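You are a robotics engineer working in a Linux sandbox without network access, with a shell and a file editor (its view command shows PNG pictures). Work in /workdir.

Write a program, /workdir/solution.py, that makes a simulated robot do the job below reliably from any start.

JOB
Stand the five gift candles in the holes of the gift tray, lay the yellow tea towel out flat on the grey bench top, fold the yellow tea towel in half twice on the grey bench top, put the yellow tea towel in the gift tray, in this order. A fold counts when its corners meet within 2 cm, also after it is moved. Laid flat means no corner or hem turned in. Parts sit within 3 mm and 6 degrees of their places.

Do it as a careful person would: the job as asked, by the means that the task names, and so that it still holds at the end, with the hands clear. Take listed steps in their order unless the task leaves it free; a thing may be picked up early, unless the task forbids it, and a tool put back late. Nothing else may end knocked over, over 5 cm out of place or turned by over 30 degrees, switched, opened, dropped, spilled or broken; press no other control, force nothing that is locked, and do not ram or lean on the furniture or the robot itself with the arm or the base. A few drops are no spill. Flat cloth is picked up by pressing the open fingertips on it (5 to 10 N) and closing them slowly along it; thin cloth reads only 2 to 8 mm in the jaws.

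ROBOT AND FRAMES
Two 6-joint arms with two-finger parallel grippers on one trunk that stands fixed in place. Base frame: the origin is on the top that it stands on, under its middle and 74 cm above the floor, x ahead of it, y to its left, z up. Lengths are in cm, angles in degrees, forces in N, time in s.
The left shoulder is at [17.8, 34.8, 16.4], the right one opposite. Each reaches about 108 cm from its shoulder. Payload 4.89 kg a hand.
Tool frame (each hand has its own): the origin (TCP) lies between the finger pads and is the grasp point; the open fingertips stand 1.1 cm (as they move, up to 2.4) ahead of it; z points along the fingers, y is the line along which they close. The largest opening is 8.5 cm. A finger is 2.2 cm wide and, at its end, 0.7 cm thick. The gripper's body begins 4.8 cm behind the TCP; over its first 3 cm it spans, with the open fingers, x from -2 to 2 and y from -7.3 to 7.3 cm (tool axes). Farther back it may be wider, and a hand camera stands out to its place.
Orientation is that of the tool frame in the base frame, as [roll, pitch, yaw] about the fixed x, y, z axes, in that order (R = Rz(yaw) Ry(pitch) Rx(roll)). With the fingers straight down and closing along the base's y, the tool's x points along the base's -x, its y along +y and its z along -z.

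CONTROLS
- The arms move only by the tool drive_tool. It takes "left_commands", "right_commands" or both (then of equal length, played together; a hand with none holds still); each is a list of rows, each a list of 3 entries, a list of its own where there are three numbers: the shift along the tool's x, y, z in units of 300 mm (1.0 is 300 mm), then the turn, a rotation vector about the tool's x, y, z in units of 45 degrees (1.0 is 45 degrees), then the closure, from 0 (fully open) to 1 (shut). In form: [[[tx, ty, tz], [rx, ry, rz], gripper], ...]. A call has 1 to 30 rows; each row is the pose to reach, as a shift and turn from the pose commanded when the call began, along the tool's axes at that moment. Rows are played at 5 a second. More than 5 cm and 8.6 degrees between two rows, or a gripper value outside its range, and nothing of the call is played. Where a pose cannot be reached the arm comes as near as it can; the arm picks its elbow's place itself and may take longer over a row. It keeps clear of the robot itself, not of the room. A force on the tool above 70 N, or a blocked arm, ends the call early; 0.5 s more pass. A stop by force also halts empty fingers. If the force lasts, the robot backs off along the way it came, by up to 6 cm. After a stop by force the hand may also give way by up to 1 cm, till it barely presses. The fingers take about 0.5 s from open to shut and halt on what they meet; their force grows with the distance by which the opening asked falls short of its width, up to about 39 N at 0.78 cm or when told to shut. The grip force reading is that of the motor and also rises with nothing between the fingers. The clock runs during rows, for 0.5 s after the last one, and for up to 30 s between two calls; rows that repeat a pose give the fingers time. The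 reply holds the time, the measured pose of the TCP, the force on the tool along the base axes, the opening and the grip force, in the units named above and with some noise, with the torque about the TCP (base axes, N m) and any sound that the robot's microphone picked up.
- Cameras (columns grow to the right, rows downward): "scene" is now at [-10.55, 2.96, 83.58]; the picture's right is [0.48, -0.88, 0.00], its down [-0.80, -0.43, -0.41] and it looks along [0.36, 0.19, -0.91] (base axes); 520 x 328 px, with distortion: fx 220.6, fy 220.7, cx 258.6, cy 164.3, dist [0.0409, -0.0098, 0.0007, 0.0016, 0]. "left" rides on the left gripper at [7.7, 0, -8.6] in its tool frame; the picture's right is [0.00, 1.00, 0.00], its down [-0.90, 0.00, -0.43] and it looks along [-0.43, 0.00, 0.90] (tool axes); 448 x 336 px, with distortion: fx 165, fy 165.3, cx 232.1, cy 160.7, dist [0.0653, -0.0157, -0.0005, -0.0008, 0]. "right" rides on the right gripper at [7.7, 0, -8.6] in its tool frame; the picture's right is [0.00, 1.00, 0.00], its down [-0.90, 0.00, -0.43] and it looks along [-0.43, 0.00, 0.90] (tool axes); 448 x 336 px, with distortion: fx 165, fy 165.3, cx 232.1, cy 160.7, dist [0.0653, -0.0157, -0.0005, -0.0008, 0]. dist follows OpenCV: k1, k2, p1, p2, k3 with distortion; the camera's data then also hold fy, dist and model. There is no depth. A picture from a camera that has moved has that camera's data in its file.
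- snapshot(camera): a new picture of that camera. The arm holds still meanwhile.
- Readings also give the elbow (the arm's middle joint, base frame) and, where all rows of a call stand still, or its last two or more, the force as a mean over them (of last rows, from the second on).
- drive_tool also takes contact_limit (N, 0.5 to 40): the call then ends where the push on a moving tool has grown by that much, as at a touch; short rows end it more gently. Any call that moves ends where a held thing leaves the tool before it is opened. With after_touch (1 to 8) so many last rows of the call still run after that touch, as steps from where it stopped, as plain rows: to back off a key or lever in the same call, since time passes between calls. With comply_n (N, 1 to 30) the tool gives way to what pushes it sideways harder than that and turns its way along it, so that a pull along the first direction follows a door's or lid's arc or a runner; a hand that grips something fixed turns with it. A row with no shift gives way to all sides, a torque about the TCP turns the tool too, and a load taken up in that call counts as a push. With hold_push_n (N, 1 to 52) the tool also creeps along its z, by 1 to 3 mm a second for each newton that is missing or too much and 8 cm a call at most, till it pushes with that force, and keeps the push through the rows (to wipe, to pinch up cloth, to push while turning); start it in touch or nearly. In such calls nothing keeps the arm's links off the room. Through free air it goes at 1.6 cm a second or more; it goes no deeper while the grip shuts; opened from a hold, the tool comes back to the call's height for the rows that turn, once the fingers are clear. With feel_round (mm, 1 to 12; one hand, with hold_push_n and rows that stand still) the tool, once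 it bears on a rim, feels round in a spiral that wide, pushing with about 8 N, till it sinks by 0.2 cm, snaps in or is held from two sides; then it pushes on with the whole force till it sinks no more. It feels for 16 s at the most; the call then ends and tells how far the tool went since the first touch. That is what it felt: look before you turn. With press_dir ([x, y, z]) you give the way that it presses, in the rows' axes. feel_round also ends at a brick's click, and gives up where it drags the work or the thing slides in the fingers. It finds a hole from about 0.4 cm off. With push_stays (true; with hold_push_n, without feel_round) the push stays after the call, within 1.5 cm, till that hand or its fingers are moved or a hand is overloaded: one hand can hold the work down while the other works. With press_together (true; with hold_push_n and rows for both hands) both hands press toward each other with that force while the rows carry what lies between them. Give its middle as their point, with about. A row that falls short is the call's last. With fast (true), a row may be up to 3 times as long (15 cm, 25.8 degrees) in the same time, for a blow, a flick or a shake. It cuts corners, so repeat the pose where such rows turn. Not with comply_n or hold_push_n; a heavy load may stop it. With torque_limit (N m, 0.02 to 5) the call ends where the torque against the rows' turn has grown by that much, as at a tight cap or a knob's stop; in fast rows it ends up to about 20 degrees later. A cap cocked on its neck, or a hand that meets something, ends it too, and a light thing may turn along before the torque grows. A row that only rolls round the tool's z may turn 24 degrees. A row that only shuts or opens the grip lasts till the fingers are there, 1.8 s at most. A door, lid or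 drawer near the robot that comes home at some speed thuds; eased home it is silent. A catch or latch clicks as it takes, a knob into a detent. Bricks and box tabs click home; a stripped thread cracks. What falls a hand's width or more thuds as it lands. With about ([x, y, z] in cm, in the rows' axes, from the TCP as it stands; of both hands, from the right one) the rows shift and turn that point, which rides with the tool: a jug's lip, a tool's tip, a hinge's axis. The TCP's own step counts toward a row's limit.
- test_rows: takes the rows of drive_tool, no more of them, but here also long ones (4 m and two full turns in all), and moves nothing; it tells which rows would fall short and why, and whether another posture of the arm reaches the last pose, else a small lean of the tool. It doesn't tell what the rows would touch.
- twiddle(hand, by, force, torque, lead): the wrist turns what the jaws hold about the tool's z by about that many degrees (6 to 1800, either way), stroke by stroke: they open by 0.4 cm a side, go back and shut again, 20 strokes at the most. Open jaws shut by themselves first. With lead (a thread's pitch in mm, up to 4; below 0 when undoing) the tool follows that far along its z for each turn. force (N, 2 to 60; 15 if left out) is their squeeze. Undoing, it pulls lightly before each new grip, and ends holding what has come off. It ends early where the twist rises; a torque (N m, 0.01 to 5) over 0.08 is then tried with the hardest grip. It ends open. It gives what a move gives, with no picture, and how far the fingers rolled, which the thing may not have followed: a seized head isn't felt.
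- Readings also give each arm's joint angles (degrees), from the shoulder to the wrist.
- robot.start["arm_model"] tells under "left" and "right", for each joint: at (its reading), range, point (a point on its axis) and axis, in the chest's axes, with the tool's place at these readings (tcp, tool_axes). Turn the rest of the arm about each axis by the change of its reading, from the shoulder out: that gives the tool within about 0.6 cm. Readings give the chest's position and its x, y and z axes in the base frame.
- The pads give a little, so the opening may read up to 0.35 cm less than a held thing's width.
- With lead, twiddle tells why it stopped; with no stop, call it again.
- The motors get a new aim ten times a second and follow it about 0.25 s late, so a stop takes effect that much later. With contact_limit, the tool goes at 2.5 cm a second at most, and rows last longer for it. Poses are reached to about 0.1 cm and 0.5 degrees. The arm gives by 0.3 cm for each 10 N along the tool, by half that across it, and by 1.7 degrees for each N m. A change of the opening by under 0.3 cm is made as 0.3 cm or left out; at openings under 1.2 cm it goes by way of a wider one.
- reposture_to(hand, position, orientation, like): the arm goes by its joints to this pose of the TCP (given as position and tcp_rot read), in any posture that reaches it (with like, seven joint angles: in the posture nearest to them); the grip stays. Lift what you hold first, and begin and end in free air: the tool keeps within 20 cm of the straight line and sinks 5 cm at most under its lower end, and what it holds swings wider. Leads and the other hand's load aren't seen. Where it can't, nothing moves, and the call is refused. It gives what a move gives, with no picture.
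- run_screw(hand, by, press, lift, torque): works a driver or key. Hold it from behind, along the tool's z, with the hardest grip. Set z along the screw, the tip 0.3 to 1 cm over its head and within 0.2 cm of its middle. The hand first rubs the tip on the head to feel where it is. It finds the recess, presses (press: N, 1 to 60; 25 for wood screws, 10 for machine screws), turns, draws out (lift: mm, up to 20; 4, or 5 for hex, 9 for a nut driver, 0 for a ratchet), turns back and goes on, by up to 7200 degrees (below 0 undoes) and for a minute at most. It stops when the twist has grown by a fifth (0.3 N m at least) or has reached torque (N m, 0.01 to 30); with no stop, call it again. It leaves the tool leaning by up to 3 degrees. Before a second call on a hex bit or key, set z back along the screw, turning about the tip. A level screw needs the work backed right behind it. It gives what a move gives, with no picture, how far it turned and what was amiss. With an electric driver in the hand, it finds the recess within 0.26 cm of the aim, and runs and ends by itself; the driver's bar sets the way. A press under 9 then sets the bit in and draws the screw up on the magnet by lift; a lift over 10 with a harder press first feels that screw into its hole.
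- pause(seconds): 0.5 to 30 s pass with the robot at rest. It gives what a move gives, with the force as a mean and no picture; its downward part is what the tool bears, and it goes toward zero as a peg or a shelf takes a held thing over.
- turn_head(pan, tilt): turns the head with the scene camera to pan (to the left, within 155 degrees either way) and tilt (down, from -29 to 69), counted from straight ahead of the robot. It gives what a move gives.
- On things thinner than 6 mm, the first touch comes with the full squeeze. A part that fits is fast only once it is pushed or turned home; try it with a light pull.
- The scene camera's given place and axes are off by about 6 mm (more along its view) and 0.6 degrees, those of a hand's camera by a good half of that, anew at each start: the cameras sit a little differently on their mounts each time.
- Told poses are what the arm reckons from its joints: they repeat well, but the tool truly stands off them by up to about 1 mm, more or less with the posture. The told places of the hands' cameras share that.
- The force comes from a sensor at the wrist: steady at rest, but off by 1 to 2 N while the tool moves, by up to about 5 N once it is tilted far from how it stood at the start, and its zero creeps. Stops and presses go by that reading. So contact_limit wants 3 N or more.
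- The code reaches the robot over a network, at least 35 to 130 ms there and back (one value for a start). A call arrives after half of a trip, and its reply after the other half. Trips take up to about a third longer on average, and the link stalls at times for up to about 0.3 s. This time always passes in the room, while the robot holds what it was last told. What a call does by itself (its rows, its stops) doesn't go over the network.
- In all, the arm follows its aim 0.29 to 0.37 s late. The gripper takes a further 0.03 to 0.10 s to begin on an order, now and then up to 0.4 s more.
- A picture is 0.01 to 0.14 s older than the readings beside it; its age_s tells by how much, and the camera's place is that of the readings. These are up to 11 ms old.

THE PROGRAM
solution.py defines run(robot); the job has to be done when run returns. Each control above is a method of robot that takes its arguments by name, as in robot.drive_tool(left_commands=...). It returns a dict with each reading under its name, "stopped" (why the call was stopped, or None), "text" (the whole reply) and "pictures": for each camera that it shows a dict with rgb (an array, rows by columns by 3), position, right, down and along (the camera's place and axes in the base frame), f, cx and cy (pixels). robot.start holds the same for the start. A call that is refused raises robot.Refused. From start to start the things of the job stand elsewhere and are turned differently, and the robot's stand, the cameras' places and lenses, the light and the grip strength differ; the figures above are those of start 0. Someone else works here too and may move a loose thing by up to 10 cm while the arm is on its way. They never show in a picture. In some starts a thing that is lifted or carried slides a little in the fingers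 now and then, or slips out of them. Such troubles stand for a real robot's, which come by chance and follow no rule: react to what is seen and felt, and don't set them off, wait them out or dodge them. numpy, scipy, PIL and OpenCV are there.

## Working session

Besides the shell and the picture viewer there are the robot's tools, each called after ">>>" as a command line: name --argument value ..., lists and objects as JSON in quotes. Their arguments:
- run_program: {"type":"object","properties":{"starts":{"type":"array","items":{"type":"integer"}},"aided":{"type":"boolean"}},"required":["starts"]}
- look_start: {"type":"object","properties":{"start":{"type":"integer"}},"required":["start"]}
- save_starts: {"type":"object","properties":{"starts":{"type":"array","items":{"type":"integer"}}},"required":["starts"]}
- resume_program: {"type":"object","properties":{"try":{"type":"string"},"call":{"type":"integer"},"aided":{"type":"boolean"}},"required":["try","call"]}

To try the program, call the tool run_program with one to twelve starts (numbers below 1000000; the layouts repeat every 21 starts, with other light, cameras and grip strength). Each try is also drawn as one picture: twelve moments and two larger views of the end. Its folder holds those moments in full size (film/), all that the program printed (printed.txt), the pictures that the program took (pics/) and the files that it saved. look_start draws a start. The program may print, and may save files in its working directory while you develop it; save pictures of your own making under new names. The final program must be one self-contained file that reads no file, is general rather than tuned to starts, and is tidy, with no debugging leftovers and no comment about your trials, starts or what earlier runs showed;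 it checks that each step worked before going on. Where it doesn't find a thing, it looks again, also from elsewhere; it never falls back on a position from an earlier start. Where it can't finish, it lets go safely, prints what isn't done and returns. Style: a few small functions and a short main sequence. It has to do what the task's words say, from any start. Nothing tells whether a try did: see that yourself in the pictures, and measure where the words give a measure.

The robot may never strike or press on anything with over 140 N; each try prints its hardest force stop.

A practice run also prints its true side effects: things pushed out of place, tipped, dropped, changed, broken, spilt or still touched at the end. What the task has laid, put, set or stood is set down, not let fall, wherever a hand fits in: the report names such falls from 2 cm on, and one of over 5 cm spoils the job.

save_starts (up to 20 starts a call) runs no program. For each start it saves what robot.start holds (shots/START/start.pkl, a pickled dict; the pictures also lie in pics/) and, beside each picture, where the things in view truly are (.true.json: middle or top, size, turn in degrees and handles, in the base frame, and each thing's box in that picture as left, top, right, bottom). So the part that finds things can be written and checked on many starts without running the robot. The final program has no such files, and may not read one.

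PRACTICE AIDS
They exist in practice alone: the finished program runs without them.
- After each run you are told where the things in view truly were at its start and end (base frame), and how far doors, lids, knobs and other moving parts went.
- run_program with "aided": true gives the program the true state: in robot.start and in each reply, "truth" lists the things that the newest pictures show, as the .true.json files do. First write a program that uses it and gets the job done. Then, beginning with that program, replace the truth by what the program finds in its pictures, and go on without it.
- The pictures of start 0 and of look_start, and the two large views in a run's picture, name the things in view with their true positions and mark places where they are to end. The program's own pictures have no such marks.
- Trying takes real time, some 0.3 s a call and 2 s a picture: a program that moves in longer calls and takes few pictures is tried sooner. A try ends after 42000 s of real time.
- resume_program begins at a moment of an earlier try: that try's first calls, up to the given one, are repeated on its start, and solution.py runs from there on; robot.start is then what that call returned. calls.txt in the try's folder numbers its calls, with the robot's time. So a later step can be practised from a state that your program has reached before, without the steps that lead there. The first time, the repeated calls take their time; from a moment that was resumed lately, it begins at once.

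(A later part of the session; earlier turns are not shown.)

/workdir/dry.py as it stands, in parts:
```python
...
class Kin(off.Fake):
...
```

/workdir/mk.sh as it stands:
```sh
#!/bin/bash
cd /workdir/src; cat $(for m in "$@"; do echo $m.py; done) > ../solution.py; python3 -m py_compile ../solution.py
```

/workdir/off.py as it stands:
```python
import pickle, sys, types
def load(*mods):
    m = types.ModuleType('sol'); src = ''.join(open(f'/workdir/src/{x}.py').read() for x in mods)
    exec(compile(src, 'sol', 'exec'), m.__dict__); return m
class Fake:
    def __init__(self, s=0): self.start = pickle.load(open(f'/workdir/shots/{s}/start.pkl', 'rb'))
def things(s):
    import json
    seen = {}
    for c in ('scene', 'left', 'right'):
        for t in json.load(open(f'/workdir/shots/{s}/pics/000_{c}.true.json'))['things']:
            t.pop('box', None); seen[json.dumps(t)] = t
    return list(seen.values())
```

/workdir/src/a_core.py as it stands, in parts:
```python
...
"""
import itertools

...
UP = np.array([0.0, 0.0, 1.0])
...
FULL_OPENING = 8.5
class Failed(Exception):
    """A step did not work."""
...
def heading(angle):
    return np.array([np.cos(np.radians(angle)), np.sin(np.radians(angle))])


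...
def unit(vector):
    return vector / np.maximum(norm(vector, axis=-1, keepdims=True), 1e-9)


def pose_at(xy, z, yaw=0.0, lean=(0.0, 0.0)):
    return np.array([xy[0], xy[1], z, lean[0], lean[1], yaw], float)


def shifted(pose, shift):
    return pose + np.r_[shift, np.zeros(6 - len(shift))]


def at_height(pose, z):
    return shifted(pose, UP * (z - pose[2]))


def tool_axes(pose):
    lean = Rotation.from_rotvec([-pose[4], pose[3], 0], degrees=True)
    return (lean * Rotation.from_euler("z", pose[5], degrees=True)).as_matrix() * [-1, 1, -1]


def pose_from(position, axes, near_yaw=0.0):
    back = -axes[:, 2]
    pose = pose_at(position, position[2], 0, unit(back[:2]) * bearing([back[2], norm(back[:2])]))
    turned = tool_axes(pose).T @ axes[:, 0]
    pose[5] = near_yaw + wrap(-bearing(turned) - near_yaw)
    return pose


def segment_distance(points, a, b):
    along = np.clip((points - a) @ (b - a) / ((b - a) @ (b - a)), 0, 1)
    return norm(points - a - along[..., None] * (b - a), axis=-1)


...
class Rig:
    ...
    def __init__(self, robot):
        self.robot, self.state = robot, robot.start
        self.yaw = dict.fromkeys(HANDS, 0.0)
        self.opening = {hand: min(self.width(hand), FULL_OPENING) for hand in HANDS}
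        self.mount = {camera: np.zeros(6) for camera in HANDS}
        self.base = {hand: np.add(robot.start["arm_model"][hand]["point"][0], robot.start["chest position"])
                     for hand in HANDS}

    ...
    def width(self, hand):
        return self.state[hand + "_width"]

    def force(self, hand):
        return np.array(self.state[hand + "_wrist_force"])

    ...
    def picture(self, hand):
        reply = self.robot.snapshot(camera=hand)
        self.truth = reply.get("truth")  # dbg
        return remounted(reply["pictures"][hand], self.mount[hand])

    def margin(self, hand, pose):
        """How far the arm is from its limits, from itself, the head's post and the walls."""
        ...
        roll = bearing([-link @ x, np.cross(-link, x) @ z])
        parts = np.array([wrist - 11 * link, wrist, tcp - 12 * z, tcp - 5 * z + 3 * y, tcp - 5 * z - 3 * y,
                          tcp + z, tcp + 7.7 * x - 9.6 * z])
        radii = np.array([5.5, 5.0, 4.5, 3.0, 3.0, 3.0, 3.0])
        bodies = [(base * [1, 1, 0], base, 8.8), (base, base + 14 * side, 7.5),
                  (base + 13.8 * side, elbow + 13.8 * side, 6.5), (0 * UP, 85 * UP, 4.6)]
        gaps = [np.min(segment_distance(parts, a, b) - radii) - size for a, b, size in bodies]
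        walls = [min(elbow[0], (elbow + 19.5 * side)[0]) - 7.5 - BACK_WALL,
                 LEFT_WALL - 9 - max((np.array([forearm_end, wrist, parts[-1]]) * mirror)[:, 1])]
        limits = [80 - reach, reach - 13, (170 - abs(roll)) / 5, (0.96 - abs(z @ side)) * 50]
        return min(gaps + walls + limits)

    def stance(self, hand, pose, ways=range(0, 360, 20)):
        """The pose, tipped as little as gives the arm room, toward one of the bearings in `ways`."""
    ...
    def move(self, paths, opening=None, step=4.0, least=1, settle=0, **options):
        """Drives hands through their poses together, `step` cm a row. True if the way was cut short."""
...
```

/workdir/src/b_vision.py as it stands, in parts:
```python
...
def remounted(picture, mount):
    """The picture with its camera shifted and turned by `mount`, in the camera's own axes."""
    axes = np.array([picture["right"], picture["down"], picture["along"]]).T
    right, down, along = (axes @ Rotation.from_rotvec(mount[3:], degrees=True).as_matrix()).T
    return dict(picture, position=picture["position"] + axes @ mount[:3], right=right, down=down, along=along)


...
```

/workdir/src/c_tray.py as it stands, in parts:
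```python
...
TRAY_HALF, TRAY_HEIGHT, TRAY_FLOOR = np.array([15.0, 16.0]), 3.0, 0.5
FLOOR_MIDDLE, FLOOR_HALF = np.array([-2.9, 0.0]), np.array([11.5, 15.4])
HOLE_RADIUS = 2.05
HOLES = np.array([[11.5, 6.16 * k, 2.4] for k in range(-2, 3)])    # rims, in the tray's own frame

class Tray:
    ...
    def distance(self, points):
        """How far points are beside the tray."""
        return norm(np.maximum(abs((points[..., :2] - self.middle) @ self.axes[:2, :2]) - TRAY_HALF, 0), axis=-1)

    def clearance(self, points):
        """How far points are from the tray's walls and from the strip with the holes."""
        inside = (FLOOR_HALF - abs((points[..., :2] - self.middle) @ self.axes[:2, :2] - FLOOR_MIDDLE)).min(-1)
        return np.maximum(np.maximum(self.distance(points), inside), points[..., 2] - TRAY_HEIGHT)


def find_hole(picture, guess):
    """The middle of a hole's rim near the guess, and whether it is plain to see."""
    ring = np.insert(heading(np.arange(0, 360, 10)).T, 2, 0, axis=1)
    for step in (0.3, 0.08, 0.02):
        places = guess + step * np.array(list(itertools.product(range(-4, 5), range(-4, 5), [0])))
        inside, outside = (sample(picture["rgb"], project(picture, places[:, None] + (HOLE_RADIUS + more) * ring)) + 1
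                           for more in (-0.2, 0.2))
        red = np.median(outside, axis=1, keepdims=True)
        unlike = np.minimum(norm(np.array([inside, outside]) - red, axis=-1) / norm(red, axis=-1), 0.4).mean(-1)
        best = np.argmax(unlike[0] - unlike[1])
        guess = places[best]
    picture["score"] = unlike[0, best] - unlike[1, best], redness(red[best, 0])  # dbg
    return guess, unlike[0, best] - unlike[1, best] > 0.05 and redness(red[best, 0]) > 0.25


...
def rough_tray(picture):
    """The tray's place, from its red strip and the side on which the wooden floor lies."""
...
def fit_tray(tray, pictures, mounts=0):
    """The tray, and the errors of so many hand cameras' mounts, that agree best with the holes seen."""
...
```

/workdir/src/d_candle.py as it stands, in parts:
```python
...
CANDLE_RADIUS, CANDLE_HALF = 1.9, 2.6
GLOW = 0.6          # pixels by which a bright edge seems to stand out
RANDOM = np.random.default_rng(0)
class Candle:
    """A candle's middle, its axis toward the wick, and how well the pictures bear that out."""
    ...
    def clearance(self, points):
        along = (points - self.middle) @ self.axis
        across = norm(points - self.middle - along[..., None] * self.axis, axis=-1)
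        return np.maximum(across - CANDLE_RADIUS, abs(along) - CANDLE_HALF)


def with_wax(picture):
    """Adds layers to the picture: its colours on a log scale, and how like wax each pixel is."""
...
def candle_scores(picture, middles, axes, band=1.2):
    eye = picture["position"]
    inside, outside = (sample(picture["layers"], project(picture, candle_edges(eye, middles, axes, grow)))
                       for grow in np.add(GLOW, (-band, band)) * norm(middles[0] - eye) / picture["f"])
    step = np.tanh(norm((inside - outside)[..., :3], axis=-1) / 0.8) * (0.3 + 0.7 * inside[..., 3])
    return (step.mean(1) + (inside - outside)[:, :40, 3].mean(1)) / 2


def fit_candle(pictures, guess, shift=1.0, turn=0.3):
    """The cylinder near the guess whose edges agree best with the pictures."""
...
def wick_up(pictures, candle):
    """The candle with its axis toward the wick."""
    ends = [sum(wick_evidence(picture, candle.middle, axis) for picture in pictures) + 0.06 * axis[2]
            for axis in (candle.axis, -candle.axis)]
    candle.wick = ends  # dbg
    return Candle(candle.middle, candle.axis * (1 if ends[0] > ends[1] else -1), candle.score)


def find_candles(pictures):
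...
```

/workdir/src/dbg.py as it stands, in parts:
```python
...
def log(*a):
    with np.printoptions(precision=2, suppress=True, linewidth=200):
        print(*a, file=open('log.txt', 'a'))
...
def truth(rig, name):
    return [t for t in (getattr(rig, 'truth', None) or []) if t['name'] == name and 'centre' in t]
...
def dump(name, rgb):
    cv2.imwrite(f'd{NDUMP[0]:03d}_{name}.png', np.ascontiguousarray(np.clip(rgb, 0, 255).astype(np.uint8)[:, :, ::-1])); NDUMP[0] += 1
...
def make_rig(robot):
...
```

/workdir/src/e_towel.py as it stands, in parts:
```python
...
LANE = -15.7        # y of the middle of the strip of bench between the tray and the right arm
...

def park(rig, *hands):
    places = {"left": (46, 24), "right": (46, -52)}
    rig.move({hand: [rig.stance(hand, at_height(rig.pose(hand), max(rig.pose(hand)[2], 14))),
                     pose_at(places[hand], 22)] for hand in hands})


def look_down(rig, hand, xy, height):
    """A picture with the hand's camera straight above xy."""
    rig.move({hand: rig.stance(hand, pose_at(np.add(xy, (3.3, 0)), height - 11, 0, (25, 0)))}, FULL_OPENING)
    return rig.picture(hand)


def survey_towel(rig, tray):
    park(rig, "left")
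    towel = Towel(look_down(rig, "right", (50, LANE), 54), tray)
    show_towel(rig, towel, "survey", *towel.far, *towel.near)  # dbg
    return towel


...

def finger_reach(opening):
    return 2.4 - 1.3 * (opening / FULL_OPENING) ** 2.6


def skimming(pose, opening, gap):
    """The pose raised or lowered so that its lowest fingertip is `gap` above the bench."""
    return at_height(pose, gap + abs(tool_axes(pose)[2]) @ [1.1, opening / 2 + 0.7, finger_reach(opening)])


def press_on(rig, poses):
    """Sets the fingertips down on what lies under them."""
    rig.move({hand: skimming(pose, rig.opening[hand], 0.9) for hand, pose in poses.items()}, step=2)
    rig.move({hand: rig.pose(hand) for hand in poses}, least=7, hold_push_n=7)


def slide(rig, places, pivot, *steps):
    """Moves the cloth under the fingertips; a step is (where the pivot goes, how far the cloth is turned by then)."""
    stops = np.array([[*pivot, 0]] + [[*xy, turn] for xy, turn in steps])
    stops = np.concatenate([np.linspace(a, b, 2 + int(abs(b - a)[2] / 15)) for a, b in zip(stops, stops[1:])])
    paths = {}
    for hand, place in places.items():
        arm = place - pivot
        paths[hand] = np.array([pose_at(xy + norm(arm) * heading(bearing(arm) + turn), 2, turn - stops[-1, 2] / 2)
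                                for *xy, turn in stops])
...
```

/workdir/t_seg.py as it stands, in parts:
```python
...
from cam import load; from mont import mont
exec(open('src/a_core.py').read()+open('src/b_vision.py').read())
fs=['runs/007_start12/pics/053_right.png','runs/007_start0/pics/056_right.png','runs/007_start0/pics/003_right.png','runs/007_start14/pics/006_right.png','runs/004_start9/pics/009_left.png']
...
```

```bash
cd /workdir && sed -i 's/6.16 \* k, 2.4/6.2 * k, 2.0/' src/c_tray.py && sed -i 's/^GLOW = 0.6/GLOW = 0.3/' src/d_candle.py && python3 - <<'E'
s=open('src/a_core.py').read()
s=s.replace('return remounted(reply["pictures"][hand], self.mount[hand])','return remounted(dict(reply["pictures"][hand], hand=hand), self.mount[hand])')
s+='''

def finger_reach(opening):
    """How far the fingertips stand ahead of the TCP."""
    return 2.4 - 1.3 * (opening / FULL_OPENING) ** 2.6


def travel(rig, goals, opening=None):
    """Takes hands to their goals by a way that is clear of the things on the bench."""
    rig.move({hand: [rig.stance(hand, at_height(pose, max(pose[2], 13))) for pose in (rig.pose(hand), goal)] + [goal]
              for hand, goal in goals.items()}, opening, settle=1)


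def park(rig, *hands):
    travel(rig, {hand: pose_at((46, 26 if hand == "left" else -52), 22) for hand in hands})


def look_at(rig, hand, xy, height, yaw=0.0):
    """A picture straight down from this height, with xy in the part that the fingers leave free."""
    pose = pose_at(np.add(xy[:2], (3.3 + height / 3) * heading(yaw)), height - 11, yaw, 25 * heading(yaw))
    travel(rig, {hand: rig.stance(hand, pose)}, FULL_OPENING if rig.opening[hand] else 0)
    return rig.picture(hand)
'''
open('src/a_core.py','w').write(s)
s=open('src/e_towel.py').read()
a=s.index('def park('); b=s.index('def survey_towel'); s=s[:a]+s[b:]
a=s.index('def finger_reach('); b=s.index('def skimming'); s=s[:a]+s[b:]
s=s.replace('look_down(rig, "right", (50, LANE), 54)','look_at(rig, "right", (32, LANE), 54)')
open('src/e_towel.py','w').write(s)
E
cat >> src/c_tray.py <<'E'


def locate_tray(rig):
    """The tray and the picture that shows it; looks from several places if need be."""
    for xy, height in (((31, 20), 44), ((38, 10), 55), ((26, 28), 55)):
        picture = look_at(rig, "left", xy, height)
        with contextlib.suppress(Failed):
            return fit_tray(rough_tray(picture), [picture])[0], picture
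    raise Failed("the tray can't be found")


def calibrate(rig):
    """Finds how the hand cameras sit on their mounts, from views of the holes."""
    park(rig, "right")
    tray, overview = locate_tray(rig)
    pictures = [overview] + [look_at(rig, "left", tray.holes[2], 30, yaw) for yaw in (-70, 0, 60)]
    travel(rig, {"left": pose_at((45, 58), 25)})
    pictures += [look_at(rig, "right", tray.holes[2], height, yaw) for height, yaw in ((32, -80), (32, -10))]
    pictures.append(look_at(rig, "right", (32, 0), 54))
    park(rig, "right")
    rig.mount = fit_tray(tray, pictures, mounts=2)[1]
E
sed -i 's/^import itertools/import contextlib\nimport itertools/' src/a_core.py
cat > src/d_handle.py <<'E'


# ---------------------------------------------------------------- moving the candles

GRASP_OPENING, RELEASE_OPENING = 6.2, 5.2
SLANTS = (0, 15, -15, 30, -30, 45, -45, 70, -70, 90, -90, 110, -110, 135, -135)


def hand_points(opening):
    """Points on the surface of the gripper and its camera, in the tool's frame."""
    half, tip = opening / 2, finger_reach(opening)
    sections = [(0, 1.1, half, tip), (0, 1.1, half + 0.8, tip), (0, 1.1, half + 1, tip - 1.8), (0, 1.3, half + 1.7, tip - 3.6),
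                (0, 1.5, half + 3.1, tip - 5.1), (0, 2, 2, -4.8), (0, 2, 7, -7), (0, 3.8, 3, -9), (0, 4.5, 4.5, -14),
                (7.7, 1.5, 0, -8.4), (8.3, 2, 4, -9.8)]
    return np.array([(x + a * thick, b * wide, z) for x, thick, wide, z in sections for a in (-1, 0, 1) for b in (-1, 1)])


def backed_off(pose):
    return shifted(pose, 8 * unit(UP - tool_axes(pose)[:, 2]))


def best_hold(rig, candle, slant, obstacles, opening):
    """The best pose that holds a candle near its top with the fingers slanted to its axis, and how good it is."""
    level = unit(np.cross(candle.axis + (1e-3, 0, 0), UP))
    options = [(-np.inf, None)]
    for across in Rotation.from_rotvec(np.outer(range(0, 360, 15), candle.axis), degrees=True).apply(level):
        along = -heading(slant) @ [candle.axis, np.cross(across, candle.axis)]
        if along[2] > -0.6:
            continue
        axes = np.array([np.cross(across, along), across, along]).T
        pose = pose_from(candle.middle + 1.5 * candle.axis - along, axes, 15)
        points = pose[:3] + hand_points(opening) @ axes.T
        clear = min([points[:, 2].min() - 0.1] + [thing.clearance(points).min() for thing in obstacles])
        room = min(rig.margin("left", pose), rig.margin("left", backed_off(pose))) if clear > 0.1 else 0
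        if room > 0.2:
            crowding = np.max(np.minimum(abs(points[:, 1] - 30) - 29, 13 - points[:, 2])).clip(0)
            ease = min(clear, 0.8) + min(room, 3) / 3 - 0.15 * crowding - 2 * abs(across[2]) - 2 * along[2]
            options.append((ease - abs(pose[5] - 15) / 500, pose))
    return max(options, key=lambda option: option[0])


def best_setting(rig, tray, holes, slant, candles):
    """Where a candle held at this slant is best put: in a hole, else upright or else lying on the tray's floor."""
    spots = [tray.points([*FLOOR_MIDDLE, 0])[:2] + shift for shift in ((3, 0), (-3, -4), (-3, 4))]
    if abs(slant) > 50:
        goals = [(-6, Candle(np.r_[xy, TRAY_FLOOR + CANDLE_RADIUS], np.r_[heading(way), 0])) for xy in spots for way in (0, 50)]
    else:
        goals = [(worth, Candle(np.r_[xy[:2], TRAY_FLOOR + CANDLE_HALF], UP))
                 for worth, places in ((0, holes), (-3, spots)) for xy in places]
    options = [(-np.inf, None, None)]
    for worth, goal in goals:
        if all(other.clearance(goal.middle) > CANDLE_HALF + 0.5 for other in candles):
            ease, pose = best_hold(rig, goal, slant, [tray, *candles], RELEASE_OPENING)
            options.append((worth + ease, pose, goal))
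    return max(options, key=lambda option: option[0])


def plan_candle(rig, tray, holes, candles, loose, misses):
    """The candle to move next and the slant to hold it at; tries that have missed count against them."""
    settings = {slant: best_setting(rig, tray, holes, slant, [c for c in candles if c not in loose])[0] for slant in SLANTS}
    options = [(-np.inf, None, None)]
    for candle, slant in itertools.product(loose, SLANTS):
        ease = best_hold(rig, candle, slant, [tray] + [c for c in candles if c is not candle], GRASP_OPENING)[0]
        missed = sum(1 + 2 * (slant == tried) for place, tried in misses if norm(place - candle.middle) < 2)
        options.append((ease + settings[slant] - missed, candle, slant))
    ease, candle, slant = max(options, key=lambda option: option[0])
    if candle is None:
        raise Failed("no loose candle can be seen and reached")
    log("plan", candle.middle, round(candle.tilt), "slant", slant, round(ease, 1))  # dbg
    return candle, slant


def check_held(rig):
    if abs(rig.width("left") - 2 * CANDLE_RADIUS) > 0.6:
        raise Failed("the candle is not in the fingers")


def pick_candle(rig, pictures, candle, slant, obstacles):
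    """Looks again from close by, takes the candle and lifts it."""
    travel(rig, {"left": backed_off(best_hold(rig, candle, slant, obstacles, GRASP_OPENING)[1])}, GRASP_OPENING)
    close = with_wax(rig.picture("left"))
    seen = wick_up([*pictures, close], fit_candle([*pictures, close, close], candle, 0.3, 0.08))
    log_candle(rig, "pick", candle, seen); log("  close score", candle_scores(close, seen.middle[None], seen.axis[None], 2))  # dbg
    if candle_scores(close, seen.middle[None], seen.axis[None], 2)[0] < 0.4 or seen.axis @ candle.axis < 0.9:
        raise Failed("the candle is not as it was")
    pose = best_hold(rig, Candle(seen.middle, UP) if seen.tilt < 7 else seen, slant, obstacles, GRASP_OPENING)[1]
    if pose is None or rig.move({"left": backed_off(pose)}) or rig.move({"left": pose}, step=0.5, contact_limit=8):
        raise Failed("the way to the candle is blocked")
    rig.move({"left": pose}, 0, least=4, settle=1)
    rig.move({"left": backed_off(pose)}, step=1.5)
    check_held(rig)


def settle_in(rig, pose):
    """Lowers the candle to its pose, feeling for the hole if it lands on the rim. True if it got there."""
    rig.move({"left": shifted(pose, 2.4 * UP)}, step=1.5)
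    rig.move({"left": shifted(pose, -0.3 * UP)}, step=0.2, contact_limit=4)
    log_candle(rig, "down"); log("  above", rig.pose("left")[2] - pose[2], rig.force("left"))  # dbg
    if rig.pose("left")[2] > pose[2] + 0.8:
        down = (-UP @ tool_axes(pose)).tolist()
        rig.move({"left": rig.pose("left")}, least=5, hold_push_n=8, feel_round=6, press_dir=down)
    return rig.pose("left")[2] < pose[2] + 0.8


def set_candle(rig, tray, holes, slant, others):
    _, pose, goal = best_setting(rig, tray, holes, slant, others)
    log("  goal", goal.middle, goal.axis, pose)  # dbg
    hover = shifted(pose, 7.5 * UP - 4 * (slant > -20) * unit(tool_axes(pose)[:, 0] * (1, 1, 0)))
    travel(rig, {"left": hover if rig.margin("left", hover) > 0.2 else backed_off(pose)})
    check_held(rig)
    picture = with_wax(rig.picture("left"))
    meant = Candle(goal.middle + (rig.pose("left") - pose)[:3], goal.axis)
    held = fit_candle([picture], meant, 0.3, 0.1)
    log_candle(rig, "held", meant, held); log("  hole", find_hole(picture, np.r_[goal.middle[:2], 2])[0] - goal.middle, picture["score"]); keep(rig, picture, meant=vars(meant), goal=goal.middle, slant=slant)  # dbg
    rig.move({"left": shifted(pose, 6.5 * UP)})
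    settle_in(rig, pose)
    rig.move({"left": rig.pose("left")}, RELEASE_OPENING, settle=1)
    rig.move({"left": backed_off(rig.pose("left"))}, step=1.5)


def stand_candles(rig):
    misses = []
    for _ in range(12):
        tray, overview = locate_tray(rig)
        pictures = [with_wax(picture) for picture in
                    [overview] + [look_at(rig, "left", xy, 32) for xy in ((34, 30), (21, 44), (36, 56))]]
        tray = fit_tray(tray, pictures)[0]
        candles = [wick_up(pictures, candle) for candle in find_candles(pictures)]
        seated = [c for c in candles if c.tilt < 10 and norm(tray.holes + 1.1 * UP - c.middle, axis=1).min() < 0.8]
        holes = [hole for hole in tray.holes if all(norm((hole - c.middle)[:2]) > 1 for c in seated)]
        log("# survey", rig.robot.n, rig.state["time"], tray.middle, round(tray.yaw, 1), len(seated), np.array([c.score for c in candles])); keep(rig, pictures)  # dbg
        if not holes:
            return tray
        try:
            candle, slant = plan_candle(rig, tray, holes, candles, [c for c in candles if c not in seated], misses)
            misses.append((candle.middle, slant))
            others = [c for c in candles if c is not candle]
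            pick_candle(rig, pictures, candle, slant, [tray, *others])
            set_candle(rig, tray, holes, slant, others)
        except Failed as trouble:
            log("TROUBLE", trouble)  # dbg
            rig.move({"left": backed_off(rig.pose("left"))}, GRASP_OPENING)
    raise Failed("not all candles stand in their holes")
E
cat >> src/dbg.py <<'E'
def log_candle(rig, tag, *cs):
    T = truth(rig, 'gift candle'); out = []
    for c in cs:
        if T:
            t = min(T, key=lambda t: norm(t['centre'] - c.middle)); out += [(c.middle - t['centre']) @ tool_axes(rig.pose('left')), f"{c.tilt:.0f}:{t['tilt']} s{c.score:.2f}"]
        else: out += [c.middle, f"{c.tilt:.0f} s{c.score:.2f}"]
    if out: log(' ', tag, rig.robot.n, *out)
def keep(rig, pictures, **k):
    ps = [{a: b for a, b in p.items() if a != 'layers'} for p in (pictures if isinstance(pictures, list) else [pictures])]
    pickle.dump(dict(pictures=ps, truth=rig.truth, pose=rig.pose('left'), n=rig.robot.n, **k), open('keep.pkl', 'ab'))
E
cat > /tmp/pl.py <<'E'
import sys,os,time; sys.path.insert(0,'/workdir'); os.chdir('/tmp')
from dry import *
m=off.load('a_core','dbg','b_vision','c_tray','d_candle','d_handle'); m.log=lambda *a:None
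np.set_printoptions(precision=0,suppress=True,linewidth=200)
rig=m.make_rig(Kin())
for s in map(int,sys.argv[1:]):
    T=off.things(s); t=[x for x in T if x['name']=='gift tray' and 'centre' in x][0]; tray=m.Tray(t['centre'],t['yaw']); cs=[]
    for c in T:
        if c['name']=='gift candle':
            p=np.array(c['centre']); b=180 if c['tilt']<30 else 90 if p[1]>45 else -90
            if abs(p[1]-56.4)<.1: b=155
            if abs(p[1]-30.1)<.1: b=177
            cs.append(m.Candle(p,np.r_[np.sin(np.radians(c['tilt']))*m.heading(b),np.cos(np.radians(c['tilt']))]))
    holes=list(tray.holes); loose=list(cs); out=[]; t0=time.time()
    while loose and len(out)<12:
        try: c,sl=m.plan_candle(rig,tray,holes,cs,loose,[])
        except m.Failed: out.append(f'FAIL {[(c.middle,round(c.tilt)) for c in loose]}'); break
        cs.remove(c); loose.remove(c); e,p=m.best_hold(rig,c,sl,[tray]+cs,m.GRASP_OPENING); e2,q,g=m.best_setting(rig,tray,holes,sl,cs); cs.append(g)
        n=len(holes); holes=[h for h in holes if np.linalg.norm((h-g.middle)[:2])>1]
        if n==len(holes): loose.append(g)
        out.append(f"{c.tilt:.0f}/{sl}({e:.1f},{e2:.1f})"+('S' if n==len(holes) else ''))
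    print(s,f'{(time.time()-t0)/len(out):.1f}s',*out)
E
python3 /tmp/pl.py 0 1 2 3 4 5 6 7 8 9 10 > /tmp/o1 & python3 /tmp/pl.py 11 12 13 14 15 16 17 18 19 20 > /tmp/o2; wait; cat /tmp/o1 /tmp/o2
```

```text
0 1.2s 0/0(3.8,3.6) 0/0(3.8,3.6) 0/15(3.7,3.2) 0/-30(3.2,2.7) 0/30(2.9,2.8)
1 1.2s 0/0(3.8,3.6) 0/0(3.8,3.6) 0/0(3.8,3.6) 0/15(3.7,3.2) 0/15(3.4,3.2)
2 1.0s 0/0(3.8,3.5) 0/0(3.8,3.5) 0/0(3.8,3.4) 0/30(3.5,2.9) 90/-90(3.6,-2.2)S 90/-45(3.2,0.2)S 0/15(3.7,3.2)
3 0.9s 0/0(3.8,3.6) 90/-45(2.6,0.2)S 0/0(3.7,3.6) 90/-45(2.6,0.2)S 0/0(3.7,3.6) 90/-90(3.6,-2.2)S 90/-45(3.2,0.2)S 0/15(3.7,3.2) 90/135(2.2,-3.1)S 90/-45(3.2,0.2)S 0/15(3.7,2.9)
4 1.1s 0/0(3.8,3.6) 0/0(3.8,3.3) 0/15(3.7,3.2) 0/30(3.5,2.9) 0/30(3.5,2.3)
5 0.9s 0/0(3.8,3.4) 0/15(3.7,3.2) 0/30(3.5,2.9) 90/-45(1.2,0.2)S 0/15(3.7,3.2) 90/-90(3.6,-2.2)S 90/-45(3.2,0.2)S 0/30(3.5,2.9)
6 0.9s 90/45(2.7,0.2)S 0/0(3.8,3.6) 90/-90(3.6,-2.2)S 90/-45(3.2,0.2)S 0/0(3.8,3.6) 90/-90(3.6,-2.2)S 90/-45(3.2,0.2)S 0/0(3.8,3.6) 90/-90(3.6,-2.2)S 90/-45(3.2,0.2)S 0/15(3.7,3.2)
7 1.0s 0/0(3.8,3.4) 0/15(3.7,3.2) 0/15(3.7,2.7) 0/30(3.5,2.9) 19/-45(2.7,0.2)S 0/30(3.5,2.9)
8 0.9s 0/0(3.8,3.6) 0/0(3.8,3.6) 20/-45(2.5,0.2)S 0/0(3.8,3.6) 90/-90(3.6,-2.2)S 90/-45(3.2,0.2)S 0/0(3.8,3.6) FAIL [(array([33., 36.,  2.]), 90)]
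9 0.9s 0/0(3.7,3.6) 46/0(2.9,3.6) 90/45(2.5,0.2)S 0/0(3.8,3.6) 90/-90(3.6,-2.2)S 90/-45(3.2,0.2)S 0/0(3.8,3.6) 90/-70(2.4,-2.4)S 90/-45(3.2,0.2)S 0/0(3.8,3.6)
10 0.8s 0/0(3.8,3.6) 0/15(3.7,3.2) 54/15(3.2,3.2) 90/-90(3.6,-2.2)S 90/-45(3.2,0.1)S 0/30(3.5,2.9) 90/-135(1.7,-2.9)S 90/-45(3.1,0.1)S 0/30(3.5,2.9)
11 1.3s 0/0(3.8,3.6) 0/0(3.8,3.6) 0/0(3.8,3.6) 0/15(3.7,3.2) 0/-15(3.3,3.2)
12 1.1s 0/0(3.8,3.6) 0/0(3.8,3.6) 0/15(3.7,3.2) FAIL [(array([28., 37.,  2.]), 90)]
13 1.0s 0/0(3.8,3.6) 0/0(3.8,3.6) 0/15(3.7,3.2) 90/-90(3.6,-2.2)S 90/-45(3.2,0.2)S 0/30(3.5,2.9) FAIL [(array([17., 52.,  2.]), 90)]
14 1.0s 0/0(3.8,3.6) 0/0(3.8,3.6) 0/0(3.6,3.6) 0/30(3.5,2.9) FAIL [(array([19., 52.,  2.]), 90)]
15 1.0s 0/0(3.8,3.6) 0/0(3.8,3.6) 0/0(3.8,3.6) 0/30(2.8,2.9) FAIL [(array([19., 53.,  2.]), 90)]
16 1.1s 0/0(3.8,3.6) 0/0(3.8,3.6) 0/15(3.7,3.2) 0/15(3.7,3.2) 0/30(3.5,2.8)
17 1.0s 0/0(3.8,3.6) 0/0(3.8,3.6) 0/15(3.7,3.2) 0/30(3.4,2.9) 90/-90(3.6,-2.2)S 90/-45(3.2,0.2)S 0/30(3.5,1.9)
18 1.2s 0/0(3.8,3.6) 0/0(3.8,3.6) 0/0(3.8,3.6) 0/15(3.5,3.2)
19 1.2s 0/0(3.8,3.6) 0/0(3.8,3.6) 0/0(3.8,3.6) 0/15(3.7,3.2) 0/30(3.5,2.9)
20 1.1s 0/0(3.8,3.6) 0/0(3.8,3.6) 0/0(3.8,3.6) 0/15(3.7,3.2) 0/30(3.5,2.8)
```

```bash
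cd /workdir && cat > /tmp/pl2.py <<'E'
import sys,os,time; sys.path.insert(0,'/workdir'); os.chdir('/tmp')
from dry import *
import types
src=''.join(open(f'/workdir/src/{x}.py').read() for x in ('a_core','dbg','b_vision','c_tray','d_candle','d_handle')).replace('return min(gaps + walls + limits)','print(np.array(gaps),[int(np.argmin(segment_distance(parts, a, b) - radii)) for a,b,_ in bodies],np.array(walls),np.array(limits)); return min(gaps + walls + limits)')
m=types.ModuleType('s'); exec(src,m.__dict__)
np.set_printoptions(precision=1,suppress=True,linewidth=200)
rig=m.make_rig(Kin())
for p in ((19.1,52.2),(17.3,51.8),(19,51.4)):
  for sl in (45,-45,55,-55,70,-70):
    c=m.Candle(np.r_[p,1.9],np.array([0,1.,0])); print(p,sl,m.best_hold(rig,c,sl,[],6.2))
print(Kin().start['arm_model']['left']['range'])
E
python3 /tmp/pl2.py
```

```text
[ 5.7  8.   9.1 49.4] [5, 5, 5, 5] [22.1  2.5] [55.4 11.6 -1.9 47.6]
[ 7.9  5.8  6.8 52.3] [5, 5, 5, 5] [22.2 -0.6] [49.  18.  -1.9 47.7]
(19.1, 52.2) 45 (-inf, None)
[ 5.7  3.2  4.2 49.4] [5, 6, 6, 5] [22.1  2.5] [55.4 11.6 33.9 47.6]
[ 7.9  5.8  6.8 52.3] [5, 5, 5, 5] [22.2 -0.6] [49.  18.  33.9 47.7]
(19.1, 52.2) -45 (-inf, None)
[ 5.7  7.3  6.9 49.4] [5, 4, 0, 5] [22.2  5.8] [58.6  8.4 -1.9 47.6]
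[ 7.4  5.1  6.1 51.7] [5, 5, 5, 5] [22.3  3.4] [51.9 15.1 -1.9 47.7]
(19.1, 52.2) 55 (-inf, None)
[ 5.6  0.9  1.9 49.2] [6, 6, 6, 6] [22.2  5.8] [58.6  8.4 33.9 47.6]
[ 7.4  4.6  5.5 51.5] [5, 6, 6, 6] [22.3  3.4] [51.9 15.1 33.9 47.7]
(19.1, 52.2) -55 (np.float64(1.7456996942094716), array([19.1, 54.3,  2.7, -0. , 35. , 90. ]))
[ 5.3  3.2  2.6 45.3] [4, 0, 0, 0] [22.4  9.4] [63.5  3.5 -1.8 47.7]
[ 6.4  4.   5.  46.6] [4, 5, 5, 0] [22.5  8. ] [56.2 10.8 -1.8 47.7]
(19.1, 52.2) 70 (-inf, None)
[ 3.6 -2.4 -1.4 45.3] [6, 6, 6, 0] [22.4 11.7] [63.5  3.5 33.8 47.7]
[ 5.4  0.5  1.6 46.6] [6, 6, 6, 0] [22.5 10.3] [56.2 10.8 33.9 47.7]
(19.1, 52.2) -70 (-inf, None)
[ 4.2  7.3  8.3 48.4] [5, 3, 3, 5] [22.2  2.9] [56.5 10.5 -1.4 45.4]
[ 6.5  4.8  5.9 51.4] [5, 5, 5, 5] [22.6 -0.2] [49.9 17.1 -1.5 45.6]
(17.3, 51.8) 45 (-inf, None)
[ 4.2  2.1  3.2 48.4] [5, 6, 6, 5] [22.2  2.9] [56.5 10.5 33.4 45.4]
[ 6.5  4.8  5.9 51.4] [5, 5, 5, 5] [22.6 -0.2] [49.9 17.1 33.5 45.6]
(17.3, 51.8) -45 (-inf, None)
[ 4.2  6.1  6.  48.4] [5, 3, 0, 5] [22.9  6.2] [59.7  7.3 -1.2 45.6]
[ 6.   4.   5.1 50.7] [5, 5, 5, 5] [23.2  3.8] [52.8 14.2 -1.3 45.8]
(17.3, 51.8) 55 (-inf, None)
[ 4.  -0.3  0.8 48.2] [6, 6, 6, 6] [22.9  6.2] [59.7  7.3 33.2 45.6]
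[ 6.   3.5  4.5 50.5] [5, 6, 6, 6] [23.2  3.8] [52.8 14.2 33.3 45.8]
(17.3, 51.8) -55 (-inf, None)
[ 3.9  2.3  1.7 44.7] [4, 0, 0, 0] [24.5  9.8] [64.4  2.6 -0.8 46.1]
[ 5.1  2.7  3.8 46. ] [4, 5, 5, 0] [24.8  8.4] [56.9 10.1 -0.9 46.3]
(17.3, 51.8) 70 (-inf, None)
[ 1.9 -3.8 -2.6 44.7] [6, 6, 6, 0] [24.5 12.1] [64.4  2.6 32.8 46.1]
[ 3.9 -0.6  0.5 46. ] [6, 6, 6, 0] [24.8 10.7] [56.9 10.1 32.9 46.3]
(17.3, 51.8) -70 (-inf, None)
[ 5.1  7.5  8.5 48.6] [5, 5, 5, 5] [22.1  3.3] [56.2 10.8 -1.9 47.5]
[ 7.3  5.   6.  51.5] [5, 5, 5, 5] [22.2  0.2] [49.7 17.3 -1.9 47.5]
(19, 51.4) 45 (-inf, None)
[ 5.1  2.4  3.4 48.6] [5, 6, 6, 5] [22.1  3.3] [56.2 10.8 33.9 47.5]
[ 7.3  5.   6.  51.5] [5, 5, 5, 5] [22.2  0.2] [49.7 17.3 33.9 47.5]
(19, 51.4) -45 (np.float64(1.2229263415598237), array([19. , 53.6,  2.6, -0. , 45. , 90. ]))
[ 5.1  6.5  6.3 48.6] [5, 2, 0, 5] [22.3  6.6] [59.3  7.7 -1.8 47.5]
[ 6.8  4.3  5.3 50.9] [5, 5, 5, 5] [22.3  4.2] [52.5 14.5 -1.8 47.6]
(19, 51.4) 55 (-inf, None)
[ 5.   0.   1.1 48.4] [6, 6, 6, 6] [22.3  6.6] [59.3  7.7 33.9 47.5]
[ 6.8  3.8  4.7 50.7] [5, 6, 6, 6] [22.3  4.2] [52.5 14.5 33.9 47.6]
(19, 51.4) -55 (-inf, None)
[ 4.6  2.7  2.1 44.6] [4, 0, 0, 0] [22.6 10.2] [64.   3.  -1.8 47.6]
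[ 5.7  3.2  4.2 45.9] [4, 5, 5, 0] [22.6  8.8] [56.6 10.4 -1.8 47.7]
(19, 51.4) 70 (-inf, None)
[ 3.1 -3.2 -2.2 44.6] [6, 6, 6, 0] [22.6 12.5] [64.   3.  33.8 47.6]
[ 4.9 -0.2  0.8 45.9] [6, 6, 6, 0] [22.6 11.1] [56.6 10.4 33.8 47.7]
(19, 51.4) -70 (-inf, None)
[[-170.0, 170.0], [-95.0, 112.0], [0.0, 0.0], [2.0, 164.0], [-66.0, 273.0], [-170.0, 170.0], [-175.0, 175.0]]
```

```bash
cd /workdir && python3 - <<'E'
s=open('src/a_core.py').read()
s=s.replace('LEFT_WALL - 9 -','LEFT_WALL - 7 -')
open('src/a_core.py','w').write(s)
s=open('src/c_tray.py').read()
a=s.index('    def clearance'); b=s.index('def find_hole')
s=s[:a]+'''    def clearance(self, points):
        """How far points are from the tray's floor, strip and walls."""
        local = (points[..., :2] - self.middle) @ self.axes[:2, :2]
        to_strip = np.maximum(FLOOR_MIDDLE[0] + FLOOR_HALF[0] - local[..., 0], points[..., 2] - HOLES[0, 2])
        to_walls = np.maximum((TRAY_HALF - 0.6 - abs(local)).min(-1), points[..., 2] - TRAY_HEIGHT)
        return np.maximum(np.minimum.reduce([points[..., 2] - TRAY_FLOOR, to_strip, to_walls]), self.distance(points))


'''+s[b:]
open('src/c_tray.py','w').write(s)
s=open('src/d_handle.py').read()
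s=s.replace('SLANTS = (0, 15, -15, 30, -30, 45, -45, 70, -70, 90, -90, 110, -110, 135, -135)','''# A hold is the slant of the fingers to the candle's axis, and how far from its middle toward the wick they close.
HOLDS = [(0, 1.5)] + [(side * slant, place) for side in (1, -1) for slant, place in (
    (15, 1.5), (30, 1.5), (45, 1.5), (55, 1.5), (70, 0), (90, 1.3), (90, 0), (90, -1.3), (110, -1), (135, -1.5))]''')
s=s.replace('def best_hold(rig, candle, slant,','def best_pose(rig, candle, hold,').replace('holds a candle near its top with the fingers slanted to its axis,','gives this hold on a candle,')
s=s.replace('heading(slant)','heading(hold[0])').replace('1.5 * candle.axis','hold[1] * candle.axis').replace('abs(slant) > 50','abs(hold[0]) > 60').replace('(slant > -20)','(hold[0] > -20)').replace('along[2] > -0.6','along[2] > -0.55')
s=s.replace('best_hold','best_pose').replace('SLANTS','HOLDS').replace('held at this slant','in this hold').replace('the slant to hold it at','the hold for it')
a=s.index('def hand_points'); s=s[:a]+s[a:].replace('slant','hold')
s=s.replace('8 * unit(UP -','7 * unit(UP -')
open('src/d_handle.py','w').write(s)
E
sed -i 's/best_hold/best_pose/; s/{sl}(/{sl[0]}(/' /tmp/pl.py
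python3 /tmp/pl.py 2 3 5 6 7 8 9 > /tmp/o1 & python3 /tmp/pl.py 10 12 13 14 15 17 > /tmp/o2; wait; cat /tmp/o1 /tmp/o2
cat > src/x9.py <<'E'
def run(robot):
    rig = make_rig(robot)
    try:
        calibrate(rig); log('mount', rig.mount)
        stand_candles(rig)
    except Failed as e:
        log('FAILED', e)
E
./mk.sh a_core dbg b_vision c_tray d_candle d_handle x9
```

```text
2 1.3s 0/0(3.8,3.7) 0/0(3.8,3.6) 0/0(3.8,3.4) 0/30(3.5,3.2) 90/-55(2.3,2.0)
3 1.1s 0/0(3.8,3.7) 90/55(3.0,2.9) 90/-55(2.9,2.8) 90/-55(2.3,2.2) FAIL [(array([17., 30.,  2.]), 90)]
5 1.1s 0/15(3.7,3.7) 0/15(3.7,3.6) 0/30(3.5,3.4) 90/-55(2.7,2.0) 90/-45(1.9,0.2)S 0/0(3.8,3.4)
6 1.1s 90/55(3.0,2.9) 90/55(3.0,2.9) 90/55(2.7,2.6) 90/-55(2.5,2.5)
7 1.4s 0/15(3.7,3.6) 0/0(3.8,3.6) 0/30(3.5,3.4) 0/15(3.7,3.2) 19/55(2.7,2.3)
8 1.1s 0/0(3.8,3.8) 0/0(3.8,3.8) 20/-45(2.5,3.1) 90/-55(2.5,2.1) 90/-90(3.5,-2.2)S 90/-45(2.9,2.5)
9 1.2s 0/0(3.8,3.8) 46/0(2.9,3.8) 90/45(2.5,3.1) 90/-55(2.4,2.2) 90/-55(2.3,2.1)
10 1.1s 0/0(3.8,3.8) 0/15(3.7,3.7) 54/30(3.5,3.4) 90/-55(2.4,2.1) 90/-135(2.3,-3.5)S 90/-55(3.2,2.0)
12 1.3s 0/0(3.8,3.6) 0/0(3.8,3.6) 0/15(3.7,3.4) 90/-55(2.8,2.8)
13 1.2s 0/0(3.8,3.6) 0/0(3.8,3.6) 0/15(3.7,3.5) 90/-55(2.4,2.7) 90/-45(1.8,2.1)
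14 1.2s 0/0(3.8,3.7) 0/0(3.8,3.6) 0/15(3.7,3.6) 0/30(3.5,3.3) 90/-45(1.6,0.2)S 0/30(3.5,3.1)
15 1.3s 0/0(3.8,3.7) 0/-15(3.7,3.7) 0/0(3.8,3.6) 0/-30(3.0,3.2) 90/-55(2.0,2.7)
17 1.2s 0/0(3.8,3.6) 0/0(3.8,3.6) 0/15(3.7,3.6) 0/30(3.4,3.1) 90/-55(2.4,1.9)
```

```bash
cd /workdir && python3 - <<'E'
s=open('src/d_handle.py').read()
a=s.index('HOLDS = '); b=s.index('\n\ndef hand_points')
s=s[:a]+'''HOLDS = [*itertools.product((0, 15, -15, 30, -30, 45, -45, 53, -53), [1.5]),
         *itertools.product((70, -70, 90, -90, 115, -115, 135, -135), (0, 1.4, -1.4))]
'''+s[b:]
open('src/d_handle.py','w').write(s)
E
python3 /tmp/pl.py 3; ./mk.sh a_core dbg b_vision c_tray d_candle d_handle x9
```

```text
3 1.3s 0/0(3.8,3.7) 90/53(2.9,3.0) 90/-53(2.9,2.8) 90/-53(2.2,2.1) 90/135(2.3,-3.5)S 90/-45(2.9,0.2)S 0/15(3.7,3.1)
```

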